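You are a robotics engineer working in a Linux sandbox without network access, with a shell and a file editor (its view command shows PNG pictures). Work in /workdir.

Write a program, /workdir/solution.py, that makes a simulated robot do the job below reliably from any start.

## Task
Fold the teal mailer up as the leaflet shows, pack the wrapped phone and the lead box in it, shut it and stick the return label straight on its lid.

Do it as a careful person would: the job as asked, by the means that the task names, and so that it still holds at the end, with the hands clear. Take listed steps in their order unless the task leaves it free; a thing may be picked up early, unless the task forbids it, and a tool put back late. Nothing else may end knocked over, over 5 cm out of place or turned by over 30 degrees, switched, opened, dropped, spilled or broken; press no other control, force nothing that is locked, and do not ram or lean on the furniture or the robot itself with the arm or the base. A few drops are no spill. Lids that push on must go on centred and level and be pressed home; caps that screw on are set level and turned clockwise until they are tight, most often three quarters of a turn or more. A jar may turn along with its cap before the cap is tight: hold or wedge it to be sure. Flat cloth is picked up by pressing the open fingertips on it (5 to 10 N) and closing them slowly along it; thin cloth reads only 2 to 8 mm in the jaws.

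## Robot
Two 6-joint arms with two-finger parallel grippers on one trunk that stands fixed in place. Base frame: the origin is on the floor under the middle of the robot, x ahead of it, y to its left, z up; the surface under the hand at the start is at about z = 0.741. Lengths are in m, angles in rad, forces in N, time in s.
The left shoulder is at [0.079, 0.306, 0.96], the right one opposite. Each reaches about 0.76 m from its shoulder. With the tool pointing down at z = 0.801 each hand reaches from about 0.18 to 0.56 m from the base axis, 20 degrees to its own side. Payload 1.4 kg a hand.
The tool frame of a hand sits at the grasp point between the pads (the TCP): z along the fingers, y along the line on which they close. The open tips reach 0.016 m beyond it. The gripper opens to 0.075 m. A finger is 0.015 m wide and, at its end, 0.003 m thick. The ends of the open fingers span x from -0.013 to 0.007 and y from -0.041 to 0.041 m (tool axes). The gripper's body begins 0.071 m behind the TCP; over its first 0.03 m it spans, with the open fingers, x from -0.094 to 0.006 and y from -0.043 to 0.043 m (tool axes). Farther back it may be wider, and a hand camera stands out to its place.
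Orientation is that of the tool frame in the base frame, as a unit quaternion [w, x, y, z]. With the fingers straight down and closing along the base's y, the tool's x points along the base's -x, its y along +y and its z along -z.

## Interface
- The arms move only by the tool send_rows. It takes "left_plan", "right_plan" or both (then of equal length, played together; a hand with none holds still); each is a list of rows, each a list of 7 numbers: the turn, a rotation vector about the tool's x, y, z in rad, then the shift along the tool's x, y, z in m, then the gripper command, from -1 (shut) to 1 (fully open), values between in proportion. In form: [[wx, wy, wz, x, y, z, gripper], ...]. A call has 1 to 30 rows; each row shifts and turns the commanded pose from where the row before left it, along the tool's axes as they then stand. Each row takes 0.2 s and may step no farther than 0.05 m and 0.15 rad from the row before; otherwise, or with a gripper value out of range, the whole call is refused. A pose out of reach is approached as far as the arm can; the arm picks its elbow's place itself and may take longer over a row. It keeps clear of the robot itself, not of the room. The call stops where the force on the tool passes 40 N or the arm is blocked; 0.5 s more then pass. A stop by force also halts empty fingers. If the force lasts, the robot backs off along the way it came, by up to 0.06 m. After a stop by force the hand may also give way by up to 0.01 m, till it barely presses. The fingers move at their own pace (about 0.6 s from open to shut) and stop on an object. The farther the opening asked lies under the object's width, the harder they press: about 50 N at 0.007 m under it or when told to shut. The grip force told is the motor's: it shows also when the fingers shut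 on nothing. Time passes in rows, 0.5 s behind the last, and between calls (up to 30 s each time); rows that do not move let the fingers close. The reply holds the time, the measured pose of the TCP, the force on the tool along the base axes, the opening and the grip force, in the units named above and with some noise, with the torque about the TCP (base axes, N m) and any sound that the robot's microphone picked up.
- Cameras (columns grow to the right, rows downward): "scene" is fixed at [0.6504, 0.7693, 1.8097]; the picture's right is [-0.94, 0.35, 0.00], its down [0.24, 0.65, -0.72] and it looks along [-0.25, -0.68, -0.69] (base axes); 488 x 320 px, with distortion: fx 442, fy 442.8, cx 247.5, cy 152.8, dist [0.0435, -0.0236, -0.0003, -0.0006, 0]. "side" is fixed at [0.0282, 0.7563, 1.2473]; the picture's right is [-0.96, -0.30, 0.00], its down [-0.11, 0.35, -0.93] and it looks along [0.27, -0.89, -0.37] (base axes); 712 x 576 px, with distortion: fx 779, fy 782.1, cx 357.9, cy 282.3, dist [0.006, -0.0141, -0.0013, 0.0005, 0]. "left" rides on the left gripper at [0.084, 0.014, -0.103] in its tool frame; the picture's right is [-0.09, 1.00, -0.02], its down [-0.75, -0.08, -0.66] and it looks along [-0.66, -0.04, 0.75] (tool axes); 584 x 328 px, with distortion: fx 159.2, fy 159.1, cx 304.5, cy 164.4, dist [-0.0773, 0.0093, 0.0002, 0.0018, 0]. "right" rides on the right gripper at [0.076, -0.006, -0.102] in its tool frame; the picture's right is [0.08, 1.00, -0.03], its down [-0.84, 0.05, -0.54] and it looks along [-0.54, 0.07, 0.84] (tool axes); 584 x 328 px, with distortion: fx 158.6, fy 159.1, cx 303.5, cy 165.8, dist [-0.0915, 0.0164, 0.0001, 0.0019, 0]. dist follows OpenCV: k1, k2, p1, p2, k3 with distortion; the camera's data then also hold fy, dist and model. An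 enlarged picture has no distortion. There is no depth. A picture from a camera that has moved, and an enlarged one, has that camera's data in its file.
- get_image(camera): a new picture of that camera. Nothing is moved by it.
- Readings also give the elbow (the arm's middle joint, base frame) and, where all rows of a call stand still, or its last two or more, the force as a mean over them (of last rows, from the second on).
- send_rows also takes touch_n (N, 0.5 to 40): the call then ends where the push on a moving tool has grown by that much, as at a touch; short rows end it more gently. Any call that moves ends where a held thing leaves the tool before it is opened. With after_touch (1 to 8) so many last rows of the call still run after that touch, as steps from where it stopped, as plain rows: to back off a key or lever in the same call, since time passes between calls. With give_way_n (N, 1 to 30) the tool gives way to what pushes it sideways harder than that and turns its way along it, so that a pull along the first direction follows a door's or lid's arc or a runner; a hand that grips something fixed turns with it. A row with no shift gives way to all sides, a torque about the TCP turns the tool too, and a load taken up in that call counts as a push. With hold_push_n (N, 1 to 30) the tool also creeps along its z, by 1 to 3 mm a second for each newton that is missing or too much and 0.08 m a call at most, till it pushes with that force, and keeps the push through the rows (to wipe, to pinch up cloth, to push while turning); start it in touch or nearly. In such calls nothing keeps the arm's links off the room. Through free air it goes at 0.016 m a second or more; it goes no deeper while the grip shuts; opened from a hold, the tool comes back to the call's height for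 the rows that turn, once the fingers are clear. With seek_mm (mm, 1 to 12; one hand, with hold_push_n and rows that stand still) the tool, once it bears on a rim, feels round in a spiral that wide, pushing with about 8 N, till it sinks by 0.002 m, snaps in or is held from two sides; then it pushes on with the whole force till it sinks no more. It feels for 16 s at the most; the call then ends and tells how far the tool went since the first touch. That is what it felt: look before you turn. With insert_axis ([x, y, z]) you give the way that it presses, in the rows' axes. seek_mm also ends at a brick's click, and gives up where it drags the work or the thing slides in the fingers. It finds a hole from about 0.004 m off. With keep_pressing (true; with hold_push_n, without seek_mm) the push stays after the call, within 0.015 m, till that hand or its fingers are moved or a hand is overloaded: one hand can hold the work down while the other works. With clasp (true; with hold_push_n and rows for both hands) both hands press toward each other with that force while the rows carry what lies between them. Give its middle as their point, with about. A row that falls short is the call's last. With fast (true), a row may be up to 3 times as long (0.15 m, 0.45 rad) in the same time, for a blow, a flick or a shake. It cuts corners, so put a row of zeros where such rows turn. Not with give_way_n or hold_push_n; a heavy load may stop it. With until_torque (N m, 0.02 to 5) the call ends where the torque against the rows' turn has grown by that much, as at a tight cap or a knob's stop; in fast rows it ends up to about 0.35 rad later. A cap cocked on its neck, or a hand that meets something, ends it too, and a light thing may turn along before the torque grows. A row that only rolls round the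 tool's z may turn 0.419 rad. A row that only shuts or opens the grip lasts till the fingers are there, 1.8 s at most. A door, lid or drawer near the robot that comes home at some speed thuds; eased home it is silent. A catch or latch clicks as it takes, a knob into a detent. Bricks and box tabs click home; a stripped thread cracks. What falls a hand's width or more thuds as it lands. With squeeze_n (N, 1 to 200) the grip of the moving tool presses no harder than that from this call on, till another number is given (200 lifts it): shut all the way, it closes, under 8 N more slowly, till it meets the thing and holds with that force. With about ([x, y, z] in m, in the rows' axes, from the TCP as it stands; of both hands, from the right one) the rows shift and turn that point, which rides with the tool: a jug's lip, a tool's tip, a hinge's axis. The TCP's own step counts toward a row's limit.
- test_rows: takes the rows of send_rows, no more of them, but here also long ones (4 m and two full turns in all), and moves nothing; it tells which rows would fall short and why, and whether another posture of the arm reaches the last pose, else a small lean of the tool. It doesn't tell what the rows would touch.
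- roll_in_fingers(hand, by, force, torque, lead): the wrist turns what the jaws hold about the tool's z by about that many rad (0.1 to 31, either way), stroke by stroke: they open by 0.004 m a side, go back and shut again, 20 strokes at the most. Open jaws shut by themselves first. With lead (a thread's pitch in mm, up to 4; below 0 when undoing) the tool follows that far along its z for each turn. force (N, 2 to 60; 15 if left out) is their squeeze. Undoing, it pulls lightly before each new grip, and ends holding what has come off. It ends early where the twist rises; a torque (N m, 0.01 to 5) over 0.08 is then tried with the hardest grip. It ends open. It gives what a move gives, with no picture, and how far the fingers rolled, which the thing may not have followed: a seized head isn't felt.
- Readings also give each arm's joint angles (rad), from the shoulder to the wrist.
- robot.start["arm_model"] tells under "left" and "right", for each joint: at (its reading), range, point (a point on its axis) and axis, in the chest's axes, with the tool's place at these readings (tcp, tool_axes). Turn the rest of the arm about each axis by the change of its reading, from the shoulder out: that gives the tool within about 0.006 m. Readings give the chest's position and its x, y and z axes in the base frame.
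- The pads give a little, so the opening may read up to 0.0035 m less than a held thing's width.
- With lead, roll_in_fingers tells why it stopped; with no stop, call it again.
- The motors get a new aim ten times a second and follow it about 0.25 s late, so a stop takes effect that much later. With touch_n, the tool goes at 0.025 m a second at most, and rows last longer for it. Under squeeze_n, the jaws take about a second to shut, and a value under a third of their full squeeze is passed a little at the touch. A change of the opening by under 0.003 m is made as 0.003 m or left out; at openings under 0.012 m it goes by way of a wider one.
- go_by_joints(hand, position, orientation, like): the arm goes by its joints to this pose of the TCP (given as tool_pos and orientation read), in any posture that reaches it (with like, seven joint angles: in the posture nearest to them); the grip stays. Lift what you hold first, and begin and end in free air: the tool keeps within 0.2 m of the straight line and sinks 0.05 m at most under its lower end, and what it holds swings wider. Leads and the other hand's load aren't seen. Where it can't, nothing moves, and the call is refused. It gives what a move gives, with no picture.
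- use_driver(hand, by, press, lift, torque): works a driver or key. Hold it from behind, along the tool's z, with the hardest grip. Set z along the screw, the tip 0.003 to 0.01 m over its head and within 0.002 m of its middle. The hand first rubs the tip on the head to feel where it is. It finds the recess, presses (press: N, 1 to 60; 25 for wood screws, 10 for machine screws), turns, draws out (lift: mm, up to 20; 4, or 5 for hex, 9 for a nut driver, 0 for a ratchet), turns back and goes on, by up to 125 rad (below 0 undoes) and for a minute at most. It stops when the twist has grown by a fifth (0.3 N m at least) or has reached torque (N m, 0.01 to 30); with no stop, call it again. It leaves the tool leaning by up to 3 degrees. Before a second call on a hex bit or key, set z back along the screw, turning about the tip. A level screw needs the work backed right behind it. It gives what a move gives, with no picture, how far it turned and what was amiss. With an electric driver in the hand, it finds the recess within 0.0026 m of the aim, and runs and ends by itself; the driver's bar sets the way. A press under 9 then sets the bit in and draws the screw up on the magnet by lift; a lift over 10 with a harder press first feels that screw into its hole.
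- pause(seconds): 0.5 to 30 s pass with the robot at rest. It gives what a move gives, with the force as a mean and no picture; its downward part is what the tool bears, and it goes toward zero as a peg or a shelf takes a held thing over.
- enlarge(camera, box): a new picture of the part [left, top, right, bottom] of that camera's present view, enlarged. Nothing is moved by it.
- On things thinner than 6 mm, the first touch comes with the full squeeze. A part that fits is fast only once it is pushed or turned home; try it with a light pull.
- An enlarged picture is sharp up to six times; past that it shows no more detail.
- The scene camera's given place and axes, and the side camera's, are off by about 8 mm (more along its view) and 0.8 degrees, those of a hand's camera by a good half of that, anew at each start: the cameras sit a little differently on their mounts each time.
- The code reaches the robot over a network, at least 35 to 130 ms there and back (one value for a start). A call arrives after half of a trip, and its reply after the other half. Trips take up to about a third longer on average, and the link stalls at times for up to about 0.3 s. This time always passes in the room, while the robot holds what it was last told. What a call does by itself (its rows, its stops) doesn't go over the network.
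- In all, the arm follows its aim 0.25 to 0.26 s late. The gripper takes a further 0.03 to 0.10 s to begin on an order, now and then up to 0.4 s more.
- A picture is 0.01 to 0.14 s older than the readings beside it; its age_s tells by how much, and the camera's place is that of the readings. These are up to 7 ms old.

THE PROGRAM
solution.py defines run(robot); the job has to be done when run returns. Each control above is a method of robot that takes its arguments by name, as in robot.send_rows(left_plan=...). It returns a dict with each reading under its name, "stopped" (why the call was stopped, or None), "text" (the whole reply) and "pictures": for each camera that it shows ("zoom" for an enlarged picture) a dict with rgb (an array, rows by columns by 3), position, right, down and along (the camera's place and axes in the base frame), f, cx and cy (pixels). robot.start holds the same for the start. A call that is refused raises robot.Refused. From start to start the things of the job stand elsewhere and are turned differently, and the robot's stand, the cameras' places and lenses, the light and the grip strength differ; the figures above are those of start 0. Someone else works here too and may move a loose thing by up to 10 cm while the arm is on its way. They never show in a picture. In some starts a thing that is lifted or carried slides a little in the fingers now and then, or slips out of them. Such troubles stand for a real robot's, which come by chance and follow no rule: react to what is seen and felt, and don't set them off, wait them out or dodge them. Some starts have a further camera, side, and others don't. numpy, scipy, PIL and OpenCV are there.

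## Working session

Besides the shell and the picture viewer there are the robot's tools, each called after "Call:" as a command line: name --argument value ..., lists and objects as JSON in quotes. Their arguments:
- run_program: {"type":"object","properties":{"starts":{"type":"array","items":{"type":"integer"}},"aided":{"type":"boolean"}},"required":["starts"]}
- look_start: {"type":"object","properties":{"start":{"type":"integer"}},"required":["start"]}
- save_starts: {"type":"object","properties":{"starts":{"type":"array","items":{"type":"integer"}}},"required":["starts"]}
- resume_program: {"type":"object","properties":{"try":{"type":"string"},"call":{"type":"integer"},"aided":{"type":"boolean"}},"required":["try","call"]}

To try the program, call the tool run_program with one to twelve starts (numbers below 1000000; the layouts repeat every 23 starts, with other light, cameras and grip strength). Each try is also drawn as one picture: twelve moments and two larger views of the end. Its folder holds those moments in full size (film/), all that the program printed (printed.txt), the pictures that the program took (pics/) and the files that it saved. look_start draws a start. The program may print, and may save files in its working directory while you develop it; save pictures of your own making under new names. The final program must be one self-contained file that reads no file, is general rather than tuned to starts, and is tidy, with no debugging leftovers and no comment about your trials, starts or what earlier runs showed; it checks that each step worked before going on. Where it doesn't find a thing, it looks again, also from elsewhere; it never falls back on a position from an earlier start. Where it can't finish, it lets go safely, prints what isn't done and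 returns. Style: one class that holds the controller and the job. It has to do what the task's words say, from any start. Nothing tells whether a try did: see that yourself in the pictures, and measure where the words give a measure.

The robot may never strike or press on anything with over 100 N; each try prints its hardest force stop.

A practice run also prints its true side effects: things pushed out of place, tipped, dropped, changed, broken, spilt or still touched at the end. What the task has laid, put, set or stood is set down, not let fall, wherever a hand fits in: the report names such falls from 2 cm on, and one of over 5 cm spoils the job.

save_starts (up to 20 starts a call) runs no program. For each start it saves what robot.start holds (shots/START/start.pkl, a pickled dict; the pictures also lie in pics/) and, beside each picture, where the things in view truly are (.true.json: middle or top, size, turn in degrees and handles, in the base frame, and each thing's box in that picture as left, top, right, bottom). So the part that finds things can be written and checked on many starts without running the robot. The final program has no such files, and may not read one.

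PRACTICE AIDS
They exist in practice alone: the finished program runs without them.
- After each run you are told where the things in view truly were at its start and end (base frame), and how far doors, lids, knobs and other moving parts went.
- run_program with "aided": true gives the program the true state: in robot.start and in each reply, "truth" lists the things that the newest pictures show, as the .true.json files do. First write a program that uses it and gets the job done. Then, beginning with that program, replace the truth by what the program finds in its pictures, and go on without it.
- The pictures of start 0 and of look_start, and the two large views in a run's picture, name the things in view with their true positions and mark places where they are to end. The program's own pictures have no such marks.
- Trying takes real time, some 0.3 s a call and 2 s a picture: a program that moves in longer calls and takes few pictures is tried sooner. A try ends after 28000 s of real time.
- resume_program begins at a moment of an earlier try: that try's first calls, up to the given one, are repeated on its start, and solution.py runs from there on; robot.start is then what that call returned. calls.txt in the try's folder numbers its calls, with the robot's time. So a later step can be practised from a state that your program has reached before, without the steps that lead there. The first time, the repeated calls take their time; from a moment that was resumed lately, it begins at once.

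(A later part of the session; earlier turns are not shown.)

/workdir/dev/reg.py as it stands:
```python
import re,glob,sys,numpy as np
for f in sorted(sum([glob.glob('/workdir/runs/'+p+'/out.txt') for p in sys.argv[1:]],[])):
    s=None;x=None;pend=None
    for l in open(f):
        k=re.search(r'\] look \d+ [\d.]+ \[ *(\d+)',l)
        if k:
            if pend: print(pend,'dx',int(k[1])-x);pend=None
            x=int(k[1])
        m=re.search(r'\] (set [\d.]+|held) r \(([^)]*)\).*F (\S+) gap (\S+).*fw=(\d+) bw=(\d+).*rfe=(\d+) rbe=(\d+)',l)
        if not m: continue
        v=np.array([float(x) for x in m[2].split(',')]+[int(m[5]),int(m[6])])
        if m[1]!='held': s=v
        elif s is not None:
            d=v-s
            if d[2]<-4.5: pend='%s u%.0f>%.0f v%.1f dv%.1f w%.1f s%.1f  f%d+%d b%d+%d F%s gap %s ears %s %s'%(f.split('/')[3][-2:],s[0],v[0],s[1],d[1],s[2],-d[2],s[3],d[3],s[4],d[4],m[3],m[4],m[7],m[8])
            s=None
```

```bash
cd /workdir; grep -E "FAILED|DISTURBED|STOP|thud|short" runs/120_*/out.txt | grep -v "left the tool" | cut -c10-200; python3 dev/reg.py '120*'; dev/Z '120_*' fold_all_ears fold_sides "TRIAL|click|look.*(low|row|wt)=|ridge|bent|down|\]  \(.*wt" | grep -vE "raised|b55|j30|set |held " | sed -E 's/ miss \([^)]*\)//; s/ yaw -?[0-9]+//; s/\[[0-9. ]+\] -[0-9.]+ //' | cut -c1-130
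```

```text
start37/out.txt:[934 t1207 c50] FAILED Unfinished('the right wall top would not stay folded') [('<genexpr>', 2124), ('attempt', 1881), ('fold_sides', 1928), ('insist', 1894)]
start40/out.txt:  !! call 145 t174 ['right_plan']  right hand short: row 2 (row 2: the arm would meet the robot's body; short by 0.007 m and 0.07 rad)
start40/out.txt:  !! call 146 t175 ['right_plan']  right hand short: row 1 (row 1: the arm would meet the robot's body; short by 0.009 m and 0.105 rad)
start40/out.txt:  !! call 147 t176 ['right_plan']  right hand short: row 1 (row 1: the arm would meet the robot's body; short by 0.008 m and 0.122 rad)
start40/out.txt:  !! call 148 t177 ['right_plan']  right hand short: row 1 (row 1: the arm would meet the robot's body; short by 0.009 m and 0.122 rad)
start40/out.txt:  !! call 149 t177 ['right_plan']  right hand short: row 1 (row 1: the arm would meet the robot's body; short by 0.008 m and 0.122 rad)
start40/out.txt:  !! call 150 t178 ['right_plan']  right hand short: row 1 (row 1: the arm would meet the robot's body; short by 0.008 m and 0.122 rad)
start40/out.txt:  !! call 151 t179 ['right_plan']  right hand short: row 1 (row 1: the arm would meet the robot's body; short by 0.008 m and 0.122 rad)
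start40/out.txt:  !! call 152 t180 ['right_plan']  right hand short: row 1 (row 1: the arm would meet the robot's body; short by 0.009 m and 0.122 rad)
start40/out.txt:  !! call 153 t180 ['right_plan']  right hand short: row 1 (row 1: the arm would meet the robot's body; short by 0.009 m and 0.122 rad)
start40/out.txt:  !! call 154 t181 ['right_plan']  right hand short: row 1 (row 1: the arm would meet the robot's body; short by 0.008 m and 0.122 rad)
start40/out.txt:  !! call 155 t182 ['right_plan']  right hand short: row 1 (row 1: the arm would meet the robot's body; short by 0.008 m and 0.122 rad)
start40/out.txt:  !! call 156 t183 ['right_plan']  right hand short: row 1 (row 1: the arm would meet the robot's body; short by 0.008 m and 0.122 rad)
start40/out.txt:  !! call 157 t183 ['right_plan']  right hand short: row 1 (row 1: the arm would meet the robot's body; short by 0.011 m and 0.122 rad)
start40/out.txt:  !! call 158 t184 ['right_plan']  right hand short: row 1 (row 1: the arm would meet the robot's body; short by 0.042 m and 0.105 rad)
start40/out.txt:  !! call 159 t185 ['right_plan']  right hand short: row 1 (row 1: the arm would meet the robot's body; short by 0.026 m and 0.035 rad)
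start40/out.txt:[924 t1198 c45] FAILED Unfinished('the right wall top would not stay folded') [('<genexpr>', 2124), ('attempt', 1881), ('fold_sides', 1928), ('insist', 1894)]
start42/out.txt:[918 t1193 c52] FAILED Unfinished('the right wall top would not stay folded') [('<genexpr>', 2124), ('attempt', 1881), ('fold_sides', 1928), ('insist', 1894)]
start45/out.txt:  !! call 481 t717 ['left_plan'] STOP stopped in row 2 (left hand): the force on the tool passed its limit at 40 N (the readings are from after the stop)
start45/out.txt:[481 t717 c24] DISTURBED a hand met something
start45/out.txt:[932 t1188 c51] FAILED Unfinished('the left wall top would not stay folded') [('<genexpr>', 2124), ('attempt', 1881), ('fold_sides', 1928), ('insist', 1894)]
start46/out.txt:  !! call 603 t879 ['left_plan']  left hand short: row 1 (row 1: the arm would meet the other arm; short by 0.005 m and 0.017 rad)
start46/out.txt:  !! call 610 t885 ['left_plan']  left hand short: row 1 (row 1: the arm would meet the other arm; short by 0.006 m and 0.017 rad)
start46/out.txt:[868 t1223 c45] FAILED Unfinished('the right wall top would not stay folded') [('<genexpr>', 2124), ('attempt', 1881), ('fold_sides', 1928), ('insist', 1894)]
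start47/out.txt:[568 t852 c30] DISTURBED the mailer was moved
start47/out.txt:[696 t994 c39] DISTURBED the mailer was moved
start47/out.txt:[709 t1010 c41] DISTURBED the mailer was moved
start47/out.txt:[937 t1266 c55] FAILED Unfinished('the left wall top would not stay folded') [('<genexpr>', 2124), ('attempt', 1881), ('fold_sides', 1928), ('insist', 1894)]
37 u90>88 v6.7 dv-4.4 w12.3 s8.8  f82+5 b84+5 F(3,-1,15) gap 1.8 ears 89 89 dx 0
37 u88>90 v3.3 dv-0.4 w10.5 s6.4  f82+2 b83+5 F(0,-3,16) gap 1.4 ears 90 90 dx 1
37 u88>89 v3.5 dv-0.8 w11.5 s7.8  f82+7 b84+5 F(1,-2,15) gap 1.4 ears 90 90 dx -1
40 u89>88 v5.7 dv-4.5 w7.1 s5.4  f84+1 b83+2 F(2,-2,13) gap 1.7 ears 89 89 dx 0
40 u90>90 v6.3 dv-4.7 w7.6 s5.9  f84+0 b84+0 F(-2,-0,10) gap 1.7 ears 88 88 dx 0
40 u89>88 v7.4 dv-4.6 w11.6 s9.3  f84+6 b83+5 F(-0,0,14) gap 1.7 ears 90 90 dx -2
40 u85>85 v8.9 dv-4.4 w13.2 s11.5  f84+6 b83+9 F(-1,-0,11) gap 1.5 ears 87 87 dx 2
40 u89>89 v6.2 dv-4.4 w8.1 s6.0  f84+2 b83+2 F(1,-0,11) gap 1.7 ears 89 89 dx -1
40 u89>88 v5.1 dv-4.2 w9.1 s7.3  f84+4 b83+4 F(1,-1,11) gap 1.7 ears 88 88 dx 1
42 u86>85 v10.0 dv-5.4 w13.5 s10.2  f84+6 b84+4 F(1,-2,13) gap 1.6 ears 89 89 dx -1
42 u91>89 v4.9 dv-2.8 w10.9 s8.9  f84+6 b84+5 F(1,-4,16) gap 1.8 ears 90 90 dx -1
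42 u87>88 v8.9 dv-6.7 w9.5 s7.4  f84+2 b85+2 F(-1,1,10) gap 1.8 ears 87 87 dx 1
42 u90>89 v6.5 dv-4.2 w6.9 s4.8  f84+0 b85+0 F(-1,-1,13) gap 1.8 ears 90 90 dx 0
42 u90>91 v4.8 dv-3.1 w7.1 s4.7  f84+1 b84+2 F(-0,-1,11) gap 1.8 ears 88 88 dx 0
42 u89>87 v7.6 dv-2.6 w10.0 s6.5  f84+3 b85+3 F(1,-0,12) gap 1.8 ears 89 90 dx 2
45 u89>90 v6.8 dv-4.9 w8.5 s6.1  f85+1 b84+2 F(0,1,11) gap 1.5 ears 88 88 dx 1
45 u88>89 v7.0 dv-4.0 w8.7 s6.3  f83+2 b82+4 F(-1,-1,11) gap 1.5 ears 89 89 dx 1
45 u89>89 v6.5 dv-2.7 w7.2 s4.8  f85+1 b81+3 F(-0,-1,12) gap 1.8 ears 89 89 dx 0
45 u89>89 v5.8 dv-2.4 w6.7 s4.7  f85+0 b85+1 F(1,-1,12) gap 1.5 ears 88 89 dx 0
45 u88>88 v5.4 dv-3.0 w7.1 s5.0  f85+2 b85+2 F(-0,-1,12) gap 1.5 ears 89 89 dx 0
45 u90>90 v7.6 dv-4.1 w9.1 s7.2  f85+1 b82+4 F(-0,-1,12) gap 1.5 ears 90 90 dx 1
45 u89>89 v5.6 dv-3.8 w8.4 s6.8  f85+1 b84+3 F(0,-2,14) gap 1.5 ears 90 90 dx 0
46 u89>89 v7.7 dv-3.1 w8.4 s5.2  f85+2 b83+3 F(-0,1,9) gap 1.8 ears 88 88 dx 1
46 u89>89 v8.4 dv-3.3 w10.4 s7.1  f85+4 b83+3 F(1,-0,12) gap 1.4 ears 90 90 dx -2
47 u88>90 v8.0 dv-1.6 w10.4 s6.2  f85+1 b83+5 F(2,-3,12) gap 1.6 ears 90 90 dx 0
47 u90>90 v5.2 dv-2.6 w9.1 s5.6  f85+1 b82+1 F(1,-1,15) gap 1.6 ears 91 91 dx 0
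47 u92>92 v7.5 dv-2.8 w9.9 s6.8  f85+3 b82+4 F(1,-1,14) gap 1.6 ears 90 90 dx 2
47 u89>88 v6.6 dv-2.1 w9.2 s5.1  f84+3 b79+3 F(1,-1,14) gap 1.6 ears 94 94 dx 2
47 u88>90 v9.4 dv-3.0 w13.6 s9.7  f85+2 b82+7 F(2,-1,13) gap 1.6 ears 90 90 dx 0
47 u87>88 v4.3 dv-3.2 w9.6 s5.9  f84+2 b80+2 F(1,-3,14) gap 1.6 ears 91 91 dx 0
# 120_start37 
[431] 0.70 fw=82(84) bw=84(85) low=45 (4,1,0) low=90 lwt=9 liw=8
[466] bent l (43.5,-9.8,61.1) gap 55.8  (1,-0,0) fw=87 low=89 lwt=87
[471] TRIAL nolockleft 
[486] 0.62 fw=83 bw=84 low=50(51) 
[548] bent l (45.5,-9.6,58.8) gap 56.2  (2,2,0) fw=89 low=81 lwt=53
  !! call 554 t798 ['left_plan']  heard: click, click 
[558] down l (89.2,-11.7,11.3) gap 6.5  (1,3,0) fw=89 low=90 lwt=88 liw=92
[598] 0.68 fw=88(89) bw=90(89) row=45 (-1,1,0) row=90 rwt=11 riw=9
[620] bent r (40.8,-7.6,63.5) gap 55.8  (-2,-1,0) fw=89 row=88 rwt=88
[625] TRIAL nolockright 
[663] ridge r (87.5,-6.0,58.3) gap 0.0  (2,0,0) row=52 rwt=45 riw=72
[676] 0.69 fw=87 bw=88 row=51(51) 
[714] bent r (47.3,-10.5,58.1) gap 53.3  (0,1,0) fw=88 row=82 rwt=18 riw=92
[724] down r (88.3,-5.9,8.2) gap 6.1  (-2,5,0) fw=87 row=90 rwt=56 riw=123
[732] down r (88.7,-6.9,7.0) gap 5.8  (-2,5,0) fw=87 row=90 rwt=56 riw=123
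[740] down r (90.7,-10.0,4.0) gap 5.8  (-2,5,0) fw=87 row=90 rwt=56 riw=123
[754] 0.57 fw=86 bw=88 rwt=50(15) riw=62(80) 
[756] 0.64 fw=87 bw=89 row=51(51) rwt=50(15) riw=62(80) 
[775] 0.58 fw=88 bw=89 rwt=50(15) riw=62(80) 
[777] 0.62 fw=88(89) bw=89(89) rwt=50(15) 
[779] 0.55 fw=88(89) bw=89(89) rwt=50(15) riw=62(80) 
[792] 0.56 fw=88(89) bw=89(89) rwt=50(15) riw=62(80) 
[813] bent r (48.0,-10.7,56.9) gap 53.3  (1,-0,0) fw=89 row=83 rwt=12 riw=98
[822] down r (89.6,-6.6,4.7) gap 6.5  (1,-0,0) fw=89 row=90 rwt=56 riw=124
[830] down r (90.2,-7.6,3.0) gap 5.8  (1,-0,0) fw=89 row=90 rwt=56 riw=124
[838] down r (93.0,-10.2,0.0) gap 5.8  (1,-0,0) fw=89 row=90 rwt=56 riw=124
[852] 0.49 fw=88 bw=89 rwt=50(15) riw=62(87) 
[854] 0.51 fw=89 bw=89 row=51(51) rwt=50(15) riw=62(87) 
[856] 0.64 fw=88(89) bw=89(89) rwt=50(15) 
[858] 0.58 fw=88(89) bw=89(89) rwt=50(15) riw=62(87) 
[871] 0.59 fw=88(89) bw=89(89) rwt=50(15) riw=62(87) 
[892] bent r (47.5,-10.8,57.4) gap 52.9  (1,-0,0) fw=89 row=84 rwt=10 riw=99
[902] down r (88.6,-5.4,11.3) gap 6.5  (-1,3,0) fw=88 row=90 rwt=56 riw=124
[910] down r (88.4,-5.7,10.0) gap 5.8  (-1,3,0) fw=88 row=90 rwt=56 riw=124
[918] down r (91.8,-8.8,5.5) gap 5.8  (-1,3,0) fw=88 row=90 rwt=56 riw=123
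[932] 0.62 fw=88 bw=89 rwt=50(15) riw=62(91) 
[934] 0.62 fw=87 bw=90 row=51(51) rwt=50(15) riw=62(91) 
# 120_start40 
[425] 0.63 fw=84(86) bw=84(85) low=45 (5,1,0) lfe=90 lbe=90 low=90 lwt=9 liw=8
[501] bent l (42.0,-6.3,61.4) gap 56.1  (3,1,0) fw=86 lfe=90 low=90 lwt=86 liw=7
[506] TRIAL nolockleft 
[521] 0.73 fw=83 bw=83 low=51(51) 
[573] bent l (46.8,-8.7,57.0) gap 53.4  (3,-0,0) fw=88 low=82 lwt=50
  !! call 578 t817 ['left_plan']  heard: click, click 
[582] down l (87.7,-10.1,7.2) gap 6.6  (2,-1,0) fw=88 low=90 lwt=88 liw=92
[626] 0.64 fw=87(88) bw=87(87) row=45 (0,2,1) row=90 rwt=12 riw=10
[647] bent r (39.5,-9.7,63.6) gap 56.3  (-3,-2,0) fw=88 row=89 rwt=86
[652] TRIAL nolockright 
[720] ridge r (87.5,-8.4,55.4) gap 0.0  (2,0,0) rwt=74
[757] ridge r (89.5,-8.8,53.7) gap 0.0  (2,-1,0) rwt=77
[770] 0.69 fw=87 bw=87 row=52(51) 
[804] bent r (47.4,-8.9,57.3) gap 53.6  (1,1,1) fw=89 row=85 rwt=18 riw=91
[813] down r (89.6,-6.4,10.8) gap 6.5  (1,1,0) fw=89 row=90 rwt=56 riw=124
[821] down r (88.7,-8.3,7.5) gap 5.8  (1,1,0) fw=89 row=90 rwt=56 riw=123
[829] down r (89.8,-11.6,4.1) gap 5.6  (1,1,0) fw=89 row=90 rwt=56 riw=123
[843] 0.56 err [-1.  4.] 0.5 fw=88 bw=87 rwt=50(14) riw=62(80) 
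[845] 0.57 err [-1.  4.] 0.3 fw=87 bw=88 row=51(51) rwt=50(14) riw=62(80) 
[847] 0.62 err [-1.  4.] 0.4 fw=88(89) bw=87(88) rwt=50(14) riw=62(80) 
[849] 0.57 err [-1.  4.] 0.4 fw=88(89) bw=87(88) rwt=50(14) riw=62(80) 
[862] 0.57 fw=88(89) bw=87(88) rwt=50(14) riw=62(80) 
[883] bent r (48.5,-9.3,56.3) gap 53.0  (2,1,0) fw=89 row=85 rwt=17 riw=93
[892] down r (90.6,-5.8,10.0) gap 6.5  (2,1,0) fw=89 row=90 rwt=57 riw=123
[900] down r (89.3,-7.5,6.9) gap 6.0  (2,1,0) fw=89 row=90 rwt=57 riw=123
[908] down r (90.7,-10.9,3.4) gap 5.6  (2,1,0) fw=89 row=90 rwt=57 riw=123
[922] 0.56 err [0. 4.] -0.1 fw=88 bw=87 rwt=50(14) riw=62(84) 
[924] 0.56 err [1. 4.] -0.1 fw=87 bw=88 row=51(51) rwt=50(14) riw=62(84) 
# 120_start42 
[404] 0.59 fw=83(84) bw=83(84) low=45 (5,0,0) lfe=90 low=90 lwt=9 liw=8
[467] bent l (44.0,-8.5,61.9) gap 53.3  (3,1,0) fw=86 lfe=90 low=90 lwt=84 liw=8
[471] TRIAL nolockleft 
[486] 0.59 fw=83 bw=84 low=47(51) liw=62(51) 
[552] bent l (45.5,-10.8,58.3) gap 56.2  (2,1,0) fw=87 low=82 lwt=55 liw=51
  !! call 557 t808 ['left_plan']  heard: click, click 
[561] down l (88.8,-13.7,8.0) gap 6.5  (2,2,0) fw=87 low=90 lwt=88 liw=92
[602] 0.60 fw=86(87) bw=88(88) row=45 (-0,2,0) row=90 rwt=9 riw=8
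[625] bent r (39.8,-8.6,63.2) gap 55.9  (-2,-1,0) fw=87 row=90 rwt=86
[630] TRIAL nolockright 
[667] ridge r (87.4,-9.3,54.6) gap 0.0  (2,1,0) rwt=77
[680] 0.53 fw=89 bw=87 row=52(51) 
[717] bent r (46.3,-11.2,57.5) gap 53.3  (-1,-1,0) fw=87 row=82 rwt=24 riw=88
[727] down r (85.0,-9.1,12.0) gap 6.5  (-3,1,0) fw=88 row=90 rwt=58 riw=122
[735] down r (85.2,-9.9,9.4) gap 6.0  (-3,1,0) fw=88 row=90 rwt=58 riw=122
[743] down r (86.2,-14.1,4.5) gap 5.7  (-3,1,0) fw=88 row=90 rwt=58 riw=122
[757] 0.37 err [-4.  3.] -0.1 fw=86 bw=88 rwt=50(17) riw=62(76) 
[759] 0.38 fw=91 bw=88 row=51(51) rwt=50(17) riw=62(76) 
[761] 0.58 fw=86(88) bw=89(89) rwt=50(17) 
[763] 0.52 fw=87(88) bw=89(89) rwt=50(17) riw=62(76) 
[776] 0.51 fw=87(88) bw=89(89) rwt=50(17) riw=62(76) 
[797] bent r (46.6,-12.2,56.6) gap 53.3  (-0,-1,0) fw=88 row=81 rwt=22 riw=91
[807] down r (87.3,-8.9,8.3) gap 6.5  (-0,0,0) fw=88 row=90 rwt=57 riw=123
[815] down r (86.4,-10.5,5.9) gap 6.0  (-0,0,0) fw=88 row=90 rwt=57 riw=123
[823] down r (87.3,-13.6,2.0) gap 5.7  (-0,0,0) fw=88 row=90 rwt=57 riw=123
[837] 0.39 fw=87 bw=89 rwt=50(16) riw=62(79) 
[839] 0.42 fw=90 bw=88 row=52(52) rwt=50(16) riw=62(79) 
[841] 0.58 fw=87(88) bw=89(89) rwt=50(16) 
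[843] 0.52 fw=87(88) bw=89(89) rwt=50(16) riw=62(79) 
[856] 0.52 tilt 1 fw=87(88) bw=89(89) rwt=50(16) riw=62(79) 
[877] bent r (46.4,-13.0,55.6) gap 54.3  (2,-0,1) tilt 1 fw=88 row=83 rwt=15 riw=99
[886] down r (89.1,-11.4,3.0) gap 6.5  (2,-0,0) fw=88 row=90 rwt=56 riw=124
[894] down r (89.4,-12.8,1.3) gap 6.0  (2,-0,0) fw=88 row=90 rwt=56 riw=124
[902] down r (90.1,-16.8,-2.3) gap 5.7  (1,1,0) fw=88 row=90 rwt=56 riw=124
[916] 0.43 fw=87 bw=89 rwt=50(14) riw=62(85) 
[918] 0.45 fw=89 bw=89 row=51(51) rwt=50(14) riw=62(85) 
# 120_start45 
[424] 0.65 fw=84(85) bw=84(84) low=45 (3,1,0) low=90 lwt=12 liw=10
[457] bent l (41.8,-9.0,58.6) gap 56.3  (4,0,0) fw=86 low=89 lwt=92 liw=6
[462] TRIAL nolockleft 
[477] 0.60 fw=83 bw=84 low=52(51) 
[490] 0.58 fw=83 bw=82 low=52(44) 
[528] bent l (42.5,-11.0,57.3) gap 56.3  (9,-0,0) fw=85 low=76 lwt=34 liw=82
[537] down l (83.8,-14.3,3.5) gap 6.5  (8,-0,0) fw=86 low=90 lwt=64 liw=116
[545] down l (83.6,-16.1,2.0) gap 6.0  (8,-0,0) fw=86 low=90 lwt=65 liw=116
[553] down l (84.1,-19.8,-0.9) gap 5.7  (8,-0,0) fw=86 low=90 lwt=65 liw=115
[567] 0.62 fw=84 bw=84 lwt=50(27) liw=62(72) 
[569] 0.62 fw=84 bw=84 low=51(51) lwt=50(27) liw=62(72) 
[571] 0.58 fw=84(85) bw=84(85) lwt=50(27) liw=62(72) 
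[580] 0.50 fw=84(85) bw=84(85) low=51(40) lwt=50(27) liw=62(72) 
[593] 0.56 fw=84 bw=81 low=51(41) lwt=50(25) liw=62(70) 
[595] 0.52 fw=84(85) bw=81(81) lwt=50(25) liw=62(70) 
[597] 0.39 fw=84(85) bw=84(81) lwt=50(25) liw=62(70) 
[607] 0.40 fw=86(86) bw=87(84) lwt=50(25) liw=62(70) 
[629] bent l (43.9,-8.9,57.9) gap 54.5  (13,-0,0) fw=86 low=68 lwt=7 liw=106
[651] 0.52 fw=85 bw=84 lwt=50(2) liw=62(73) 
[653] 0.56 fw=84 bw=84 low=49(50) lwt=50(2) liw=62(73) 
[657] 0.56 fw=84(85) bw=85(85) lwt=50(2) liw=62(73) 
[663] 0.58 fw=85(85) bw=85(86) lwt=50(2) liw=62(73) 
[672] 0.53 fw=86(87) bw=86(87) lwt=50(2) liw=62(73) 
[694] bent l (45.0,-9.6,55.0) gap 53.5  (2,0,0) fw=87 low=86 lwt=13 liw=98
[703] down l (88.6,-7.8,10.4) gap 6.3  (2,0,0) fw=87 low=90 lwt=55 liw=124
[711] down l (88.5,-8.7,8.9) gap 5.7  (2,0,0) fw=87 low=90 lwt=56 liw=124
[719] down l (88.9,-14.4,3.1) gap 5.5  (2,0,0) fw=87 low=90 lwt=56 liw=124
[733] 0.52 fw=86 bw=84 lwt=50(15) liw=62(86) 
[735] 0.52 fw=86 bw=84 low=51(52) lwt=50(15) liw=62(86) 
[737] 0.61 fw=84(85) bw=85(85) lwt=50(15) liw=62(86) 
[740] 0.55 fw=84(85) bw=85(85) low=51(37) lwt=50(15) liw=62(87) 
[753] 0.55 fw=83 bw=81 low=51(41) lwt=50(12) liw=62(82) 
[755] 0.53 fw=84(84) bw=81(81) lwt=50(12) liw=62(82) 
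[757] 0.40 err [ 0. 14.] -0.4 fw=84(84) bw=85(81) lwt=50(12) liw=62(82) 
[767] 0.43 fw=85(86) bw=82(82) lwt=50(12) liw=62(82) 
[781] 0.45 fw=85(86) bw=86(86) lwt=50(12) liw=62(82) 
[802] bent l (45.7,-9.5,54.5) gap 53.5  (4,-0,0) fw=86 low=83 lwt=12 liw=100
[811] down l (87.6,-6.8,11.0) gap 6.3  (3,-0,0) fw=86 low=90 lwt=55 liw=124
[819] down l (86.9,-8.3,8.7) gap 5.7  (3,-0,0) fw=86 low=90 lwt=56 liw=124
[827] down l (88.4,-13.1,4.1) gap 5.5  (3,-0,0) fw=86 low=90 lwt=56 liw=124
[841] 0.57 fw=87 bw=85 lwt=50(15) liw=62(89) 
[843] 0.57 fw=86 bw=85 low=52(52) lwt=50(15) liw=62(89) 
[845] 0.67 fw=84(85) bw=85(85) lwt=50(15) 
[847] 0.56 fw=84(85) bw=85(85) lwt=50(15) liw=62(89) 
[860] 0.58 fw=84(85) bw=84(84) lwt=50(14) liw=62(89) 
[869] 0.59 fw=85(86) bw=88(87) lwt=50(14) liw=62(89) 
[891] bent l (47.9,-10.3,53.7) gap 52.7  (3,-0,0) fw=86 low=78 lwt=11 liw=104
[900] down l (87.8,-12.5,4.5) gap 6.3  (3,1,0) fw=87 low=90 lwt=55 liw=124
[908] down l (88.4,-14.1,3.1) gap 6.0  (3,1,0) fw=87 low=90 lwt=55 liw=124
[916] down l (89.0,-17.7,0.4) gap 5.5  (3,1,0) fw=87 low=90 lwt=56 liw=124
[930] 0.58 fw=86 bw=85 lwt=50(14) liw=62(94) 
[932] 0.61 fw=84 bw=85 low=48(52) lwt=50(14) liw=62(94) 
# 120_start46 
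[433] 0.71 fw=86(86) bw=84(85) low=45 (5,0,0) lbe=90 low=90 lwt=9 liw=8
[477] bent l (42.6,-6.7,62.0) gap 56.2  (2,1,0) fw=89 lbe=89 low=89 lwt=88
[482] TRIAL nolockleft 
  !! call 612 t888 ['left_plan']  heard: click, click 
[617] ridge l (91.6,-17.9,53.8) gap 0.0  (1,-0,0) lwt=91 liw=90
[659] 0.60 fw=88(89) bw=87(87) row=45 (0,-2,0) row=90 rwt=12 riw=10
[680] bent r (42.7,-11.4,59.9) gap 56.2  (0,-1,0) fw=89 row=90 rwt=86 riw=8
[685] TRIAL nolockright 
[746] ridge r (87.4,-8.5,56.9) gap 0.0  (2,-2,0) rwt=74
[785] ridge r (86.6,-8.6,57.1) gap 0.0  (2,-3,0) rwt=74
[827] ridge r (88.4,-8.0,56.7) gap 0.0  (2,-2,0) rwt=75
[857] ridge r (87.4,-8.0,57.0) gap 0.0  (3,-2,0) rwt=74
# 120_start47 
[399] 0.64 fw=86(87) bw=84(84) low=45 (4,1,0) lfe=90 low=90 lwt=9 liw=7
[447] bent l (42.2,-8.2,61.2) gap 56.0  (2,-1,0) fw=86 lfe=89 low=89 lwt=87
[452] TRIAL nolockleft 
[467] 0.68 fw=84 bw=83 low=51(51) 
[472] 0.60 fw=84(85) bw=83(83) lfe=90(80) low=51(37) lwt=50(58) 
[485] 0.60 fw=84 bw=81 low=51(40) 
[543] bent l (42.7,-8.9,62.5) gap 56.0  (12,-1,0) fw=87 lbe=96 low=72 lwt=51
[564] 0.54 err [-1.  0.] 1.2 fw=84 bw=83 lwt=50(16) 
[566] 0.54 err [-1.  0.] 1.2 fw=85 bw=83 low=50(50) lwt=50(16) 
[568] 0.61 fw=84(85) bw=82(83) lwt=50(28) liw=62(76) 
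[577] 0.58 fw=84(85) bw=82 lwt=50(16) 
[581] 0.50 err [1. 5.] -0.1 fw=83(85) bw=83(82) lwt=50(16) 
[592] 0.50 fw=84(85) bw=82(82) lwt=50(16) 
[606] 0.52 fw=86(88) bw=86(86) lwt=50(16) 
[628] bent l (47.7,-9.6,56.0) gap 52.8  (3,-2,0) fw=88 low=81 lwt=19 liw=93
[637] down l (88.8,-8.1,7.8) gap 6.4  (3,-2,0) fw=88 low=90 lwt=56 liw=124
[645] down l (89.7,-9.4,6.0) gap 6.0  (3,-2,0) fw=88 low=90 lwt=56 liw=124
[653] down l (90.9,-12.7,3.4) gap 5.6  (3,-2,0) fw=88 low=90 lwt=56 liw=124
[667] 0.52 fw=84 bw=83 lwt=50(14) liw=62(82) 
[669] 0.52 fw=84 bw=83 low=52(50) lwt=50(14) liw=62(82) 
[671] 0.66 fw=84(85) bw=83(83) lwt=50(15) liw=62(82) 
[679] 0.60 fw=84(85) bw=83(83) low=52(40) lwt=50(14) liw=62(81) 
[692] 0.58 fw=84 bw=80 low=52(40) lwt=50(14) liw=62(81) 
[694] 0.51 fw=84(85) bw=80(80) lwt=50(14) liw=62(81) 
[696] 0.40 err [ 0. 15.] -0.6 fw=84(85) bw=84(80) lwt=50(14) liw=62(81) 
[705] 0.48 fw=84 bw=80 low=52(40) lwt=50(14) liw=62(81) 
[707] 0.51 fw=84(85) bw=80(80) lwt=50(14) liw=62(81) 
[709] 0.40 err [ 2. 14.] -0.7 fw=84(85) bw=84(80) lwt=50(14) liw=62(81) 
[718] 0.56 fw=85 bw=80 low=52(40) lwt=50(14) liw=62(81) 
[720] 0.52 fw=84(85) bw=80(80) lwt=50(14) liw=62(81) 
[722] 0.41 err [ 1. 15.] -0.7 fw=84(85) bw=84(80) lwt=50(14) liw=62(81) 
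[729] 0.42 err [ 1. 15.] -0.7 fw=84(86) bw=84(80) lwt=50(14) liw=62(81) 
[743] 0.39 err [ 1. 15.] -0.7 fw=84(85) bw=85(81) lwt=50(14) liw=62(81) 
[757] 0.37 err [ 1. 14.] 0.2 fw=83(85) bw=84(80) lwt=50(14) liw=62(81) 
[765] 0.40 err [1. 4.] 0.2 fw=85(87) bw=83(82) lwt=50(14) liw=62(81) 
[779] 0.39 err [0. 4.] -0.6 fw=86(87) bw=89(89) lwt=50(14) liw=62(81) 
[800] bent l (44.7,-9.5,57.0) gap 55.8  (4,-1,0) fw=87 low=82 lwt=13 liw=98
[809] down l (88.4,-9.7,8.2) gap 6.2  (4,0,0) fw=87 low=90 lwt=55 liw=124
[817] down l (89.1,-11.0,6.1) gap 6.0  (4,0,0) fw=87 low=90 lwt=56 liw=124
[825] down l (89.6,-14.8,3.9) gap 5.6  (4,0,0) fw=87 low=90 lwt=56 liw=124
[839] 0.61 err [1. 4.] 0.5 fw=84 bw=84 lwt=50(15) liw=62(87) 
[841] 0.63 err [1. 4.] 0.5 fw=84 bw=84 low=52(51) lwt=50(15) liw=62(87) 
[843] 0.65 fw=84(85) bw=84(84) lwt=50(15) liw=62(87) 
[850] 0.58 fw=84(85) bw=84(83) low=52(39) lwt=50(14) liw=62(86) 
[863] 0.57 fw=84 bw=80 low=52(40) lwt=50(13) liw=62(84) 
[865] 0.52 fw=84(85) bw=80(80) lwt=50(13) liw=62(84) 
[867] 0.39 err [ 0. 15.] -0.3 fw=84(85) bw=84(80) lwt=50(13) liw=62(84) 
[880] 0.42 err [ 1. 15.] -0.3 fw=84(86) bw=84(80) lwt=50(13) liw=62(84) 
[891] 0.43 err [ 0. 16.] -0.5 fw=85(86) bw=86(82) lwt=50(13) liw=62(84) 
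[913] bent l (43.7,-8.0,57.6) gap 53.2  (16,-0,0) fw=86 low=62 lwt=6 liw=105
[935] 0.58 err [-1.  2.] 1.2 fw=85 bw=83 lwt=50(-2) liw=62(86) 
[937] 0.59 err [-1.  2.] 1.3 fw=84 bw=83 low=48(50) lwt=50(-2) liw=62(86) 
```

```bash
cd /workdir/src; ls -la; wc -l *.py; cat final.py; cat g_job.py
```

```text
total 272
drwxr-xr-x  2 agent agent   4096 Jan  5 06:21 .
drwxr-xr-x 10 agent agent   4096 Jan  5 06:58 ..
-rw-r--r--  1 agent agent  12449 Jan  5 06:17 a_head.py
-rw-r--r--  1 agent agent  16296 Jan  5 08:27 b_ctl.py
-rwxr-xr-x  1 agent agent   1142 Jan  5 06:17 build.py
-rw-r--r--  1 agent agent  17628 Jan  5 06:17 c_see.py
-rw-r--r--  1 agent agent  10865 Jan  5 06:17 d_things.py
-rw-r--r--  1 agent agent   8883 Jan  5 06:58 dev.py
-rw-r--r--  1 agent agent  31254 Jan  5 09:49 e_fold.py
-rw-r--r--  1 agent agent   8017 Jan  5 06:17 f_label.py
-rwxr-xr-x  1 agent agent    719 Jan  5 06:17 final.py
-rw-r--r--  1 agent agent   5123 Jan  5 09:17 g_job.py
-rw-r--r--  1 agent agent 104513 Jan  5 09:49 lib.py
-rw-r--r--  1 agent agent   6484 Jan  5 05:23 off.py
-rw-r--r--  1 agent agent    471 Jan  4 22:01 rep.py
-rw-r--r--  1 agent agent    765 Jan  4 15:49 tfind.py
-rw-r--r--  1 agent agent   1344 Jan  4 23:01 tlook.py
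-rw-r--r--  1 agent agent    325 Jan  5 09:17 tmp0.py
-rw-r--r--  1 agent agent   2881 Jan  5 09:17 x_exp.py
   310 a_head.py
   308 b_ctl.py
    18 build.py
   308 c_see.py
   193 d_things.py
   114 dev.py
   604 e_fold.py
   139 f_label.py
    15 final.py
   118 g_job.py
  2016 lib.py
   109 off.py
     7 rep.py
    11 tfind.py
    14 tlook.py
     4 tmp0.py
    36 x_exp.py
  4324 total
#!/usr/bin/env python3
# writes the finished program (no dev calls) to /workdir/solution.py
import glob,os,re
os.chdir('/workdir/src')
src=''.join(open(f).read() for f in sorted(glob.glob('[a-w]_*.py')))
DEV=r'self\.(see|peek|shot|where|note|things|snap|lab|lerr|report|ang|trial)\('
out=[]
for l in src.split('\n'):
    if re.match(r'\s*'+DEV,l) or l.endswith('# dev'): continue
    assert not re.search(DEV,l),l
    out.append(l.replace(' as why:',':'))
src='\n'.join(out).rstrip()+'\n\n\ndef run(robot):\n    Packer(robot).work()\n'
compile(src,'solution.py','exec')
open('/workdir/solution.py','w').write(src)
print(len(src.split('\n')),'lines; over 120:',[i+1 for i,l in enumerate(src.split('\n')) if len(l)>120])

    # ------------------------------------------------------------ the job

    def withdraw(self):
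        """Put back what the hands carry, open them and draw them back."""
        for hand, arm in self.arms.items():
            source = arm.source
            if source is not None:
                self.fly(hand, Aim(raised(source, 20)), 120)
            self.move(hand, arm.goal if source is None else source, speed=50)
            self.release(hand, np.clip(self.opening(hand) + 8, 30, OPEN))
            if source is not None:
                self.move(hand, source @ pose((0, 0, -35)), speed=50)
        self.ready(*HANDS)

    def attempt(self, action, *arguments):
        """Do something; False, with the hands drawn back and the mailer found anew, if that was disturbed."""
        try:
            action(*arguments)
        except (Disturbed, OutOfReach) as why:
            self.note('DISTURBED', why)
            self.withdraw()
            self.look()
            return False
        return True

    def insist(self, fold, least, *arguments):
        """Make a fold, and make it again till the look that ends it shows its hinges at their least angles."""
        tries = 0
        while any(self.folds[name] < angle for name, angle in least.items()):
            if tries == 5:
                raise Unfinished(f"the {' and the '.join(least)} would not stay folded")
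            self.put_in_place(15 if tries else 35)
            self.attempt(fold, *arguments)
            tries += 1

    def make_room(self):
        """Choose where to fold, clear of the feeder, and free that place."""
        self.report()
        feeder = footprint(self.find_label() @ pose((0, 37, 0)), (120, 118, 0))
        self.park("right")
        x, _, z = self.box[:3, 3]
        near, y = np.clip(350, x - 55, max(x + 10, 285)), np.clip(feeder[:, 1].max() + 290, 15, 53)
        self.bench, self.far_bench = pose((near, y, z), rz(-90)), pose((428, y + 55, z), rz(-90))
        self.clear_away(y + 295)
        self.ready(*HANDS)
        self.look()
        self.put_in_place(10)

    def fold_back_wall(self):
        self.insist(self.raise_back_wall, {"back wall": 30})
        self.bench = self.far_bench
        self.put_in_place(10)
        self.insist(self.crease_back_wall, {"back wall": 78})

    def fold_front_wall(self):
        self.insist(self.raise_front_wall, {"front wall": 30})
        self.insist(self.crease_front_wall, {"front wall": 68})

    def fold_all_ears(self):
        for hand in HANDS:
            self.insist(self.fold_ears, {hand + " back ear": EAR_FOLD, hand + " front ear": EAR_FOLD}, hand)

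    def fold_sides(self):
        for hand in HANDS:
            self.insist(self.fold_side, {hand + " wall top": 85}, hand)
        self.folds.update({"front wall": 89, "back wall": 90})

    def contains(self, thing):
        return (abs((inv(self.box) @ self.places[thing])[:2, 3]) < (70, 50)).all()

    def pack(self):
        """Lay the phone on the mailer's floor and the lead box on the phone."""
        level = CARD
        for thing in (PHONE, LEAD_BOX):
            level, tries = level + thing.size[2], 0
            while not self.contains(thing):
                if tries == 5:
                    raise Unfinished(f"the {thing.name} could not be laid in the mailer")
                tries += 1
                self.put_in_place()
                self.attempt(self.put_in, thing, level)
                self.things()
                self.ready(*HANDS)
                self.look()

    def fold_flaps(self):
        for hand in HANDS:
            self.insist(self.fold_wing, {hand + " lid wing": 85}, hand)
        self.put_in_place(15)
        self.insist(self.crease_tuck, {"tuck flap": 35})

    def shut(self):
        self.insist(self.shut_lid, {"lid": 85})

    def work(self):
        """Do the job's steps in their order; where one cannot be done, let go and tell what is left."""
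        steps = {"find the mailer": self.calibrate,
                 "make room for it": self.make_room,
                 "fold up the back wall": self.fold_back_wall,
                 "fold up the front wall": self.fold_front_wall,
                 "turn in the ears": self.fold_all_ears,
                 "roll the sides home": self.fold_sides,
                 "pack the phone and the lead box": self.pack,
                 "fold the lid's wings and tuck flap": self.fold_flaps,
                 "shut the lid": self.shut,
                 "stick on the return label": self.stick_label,
                 "check the parcel": self.inspect}
        for index, step in enumerate(steps.values()):
            try:
                if not any(self.attempt(step) for _ in range(3)):
                    raise Unfinished("a hand met something again and again")
            except (Unfinished, self.robot.Refused) as reason:
                print(f"Stopped: {reason}. Not done: {', '.join(list(steps)[index:])}.")
                with suppress(Unfinished, self.robot.Refused):
                    self.withdraw()
                return
        print("The mailer is folded, packed, shut and labelled.")
```

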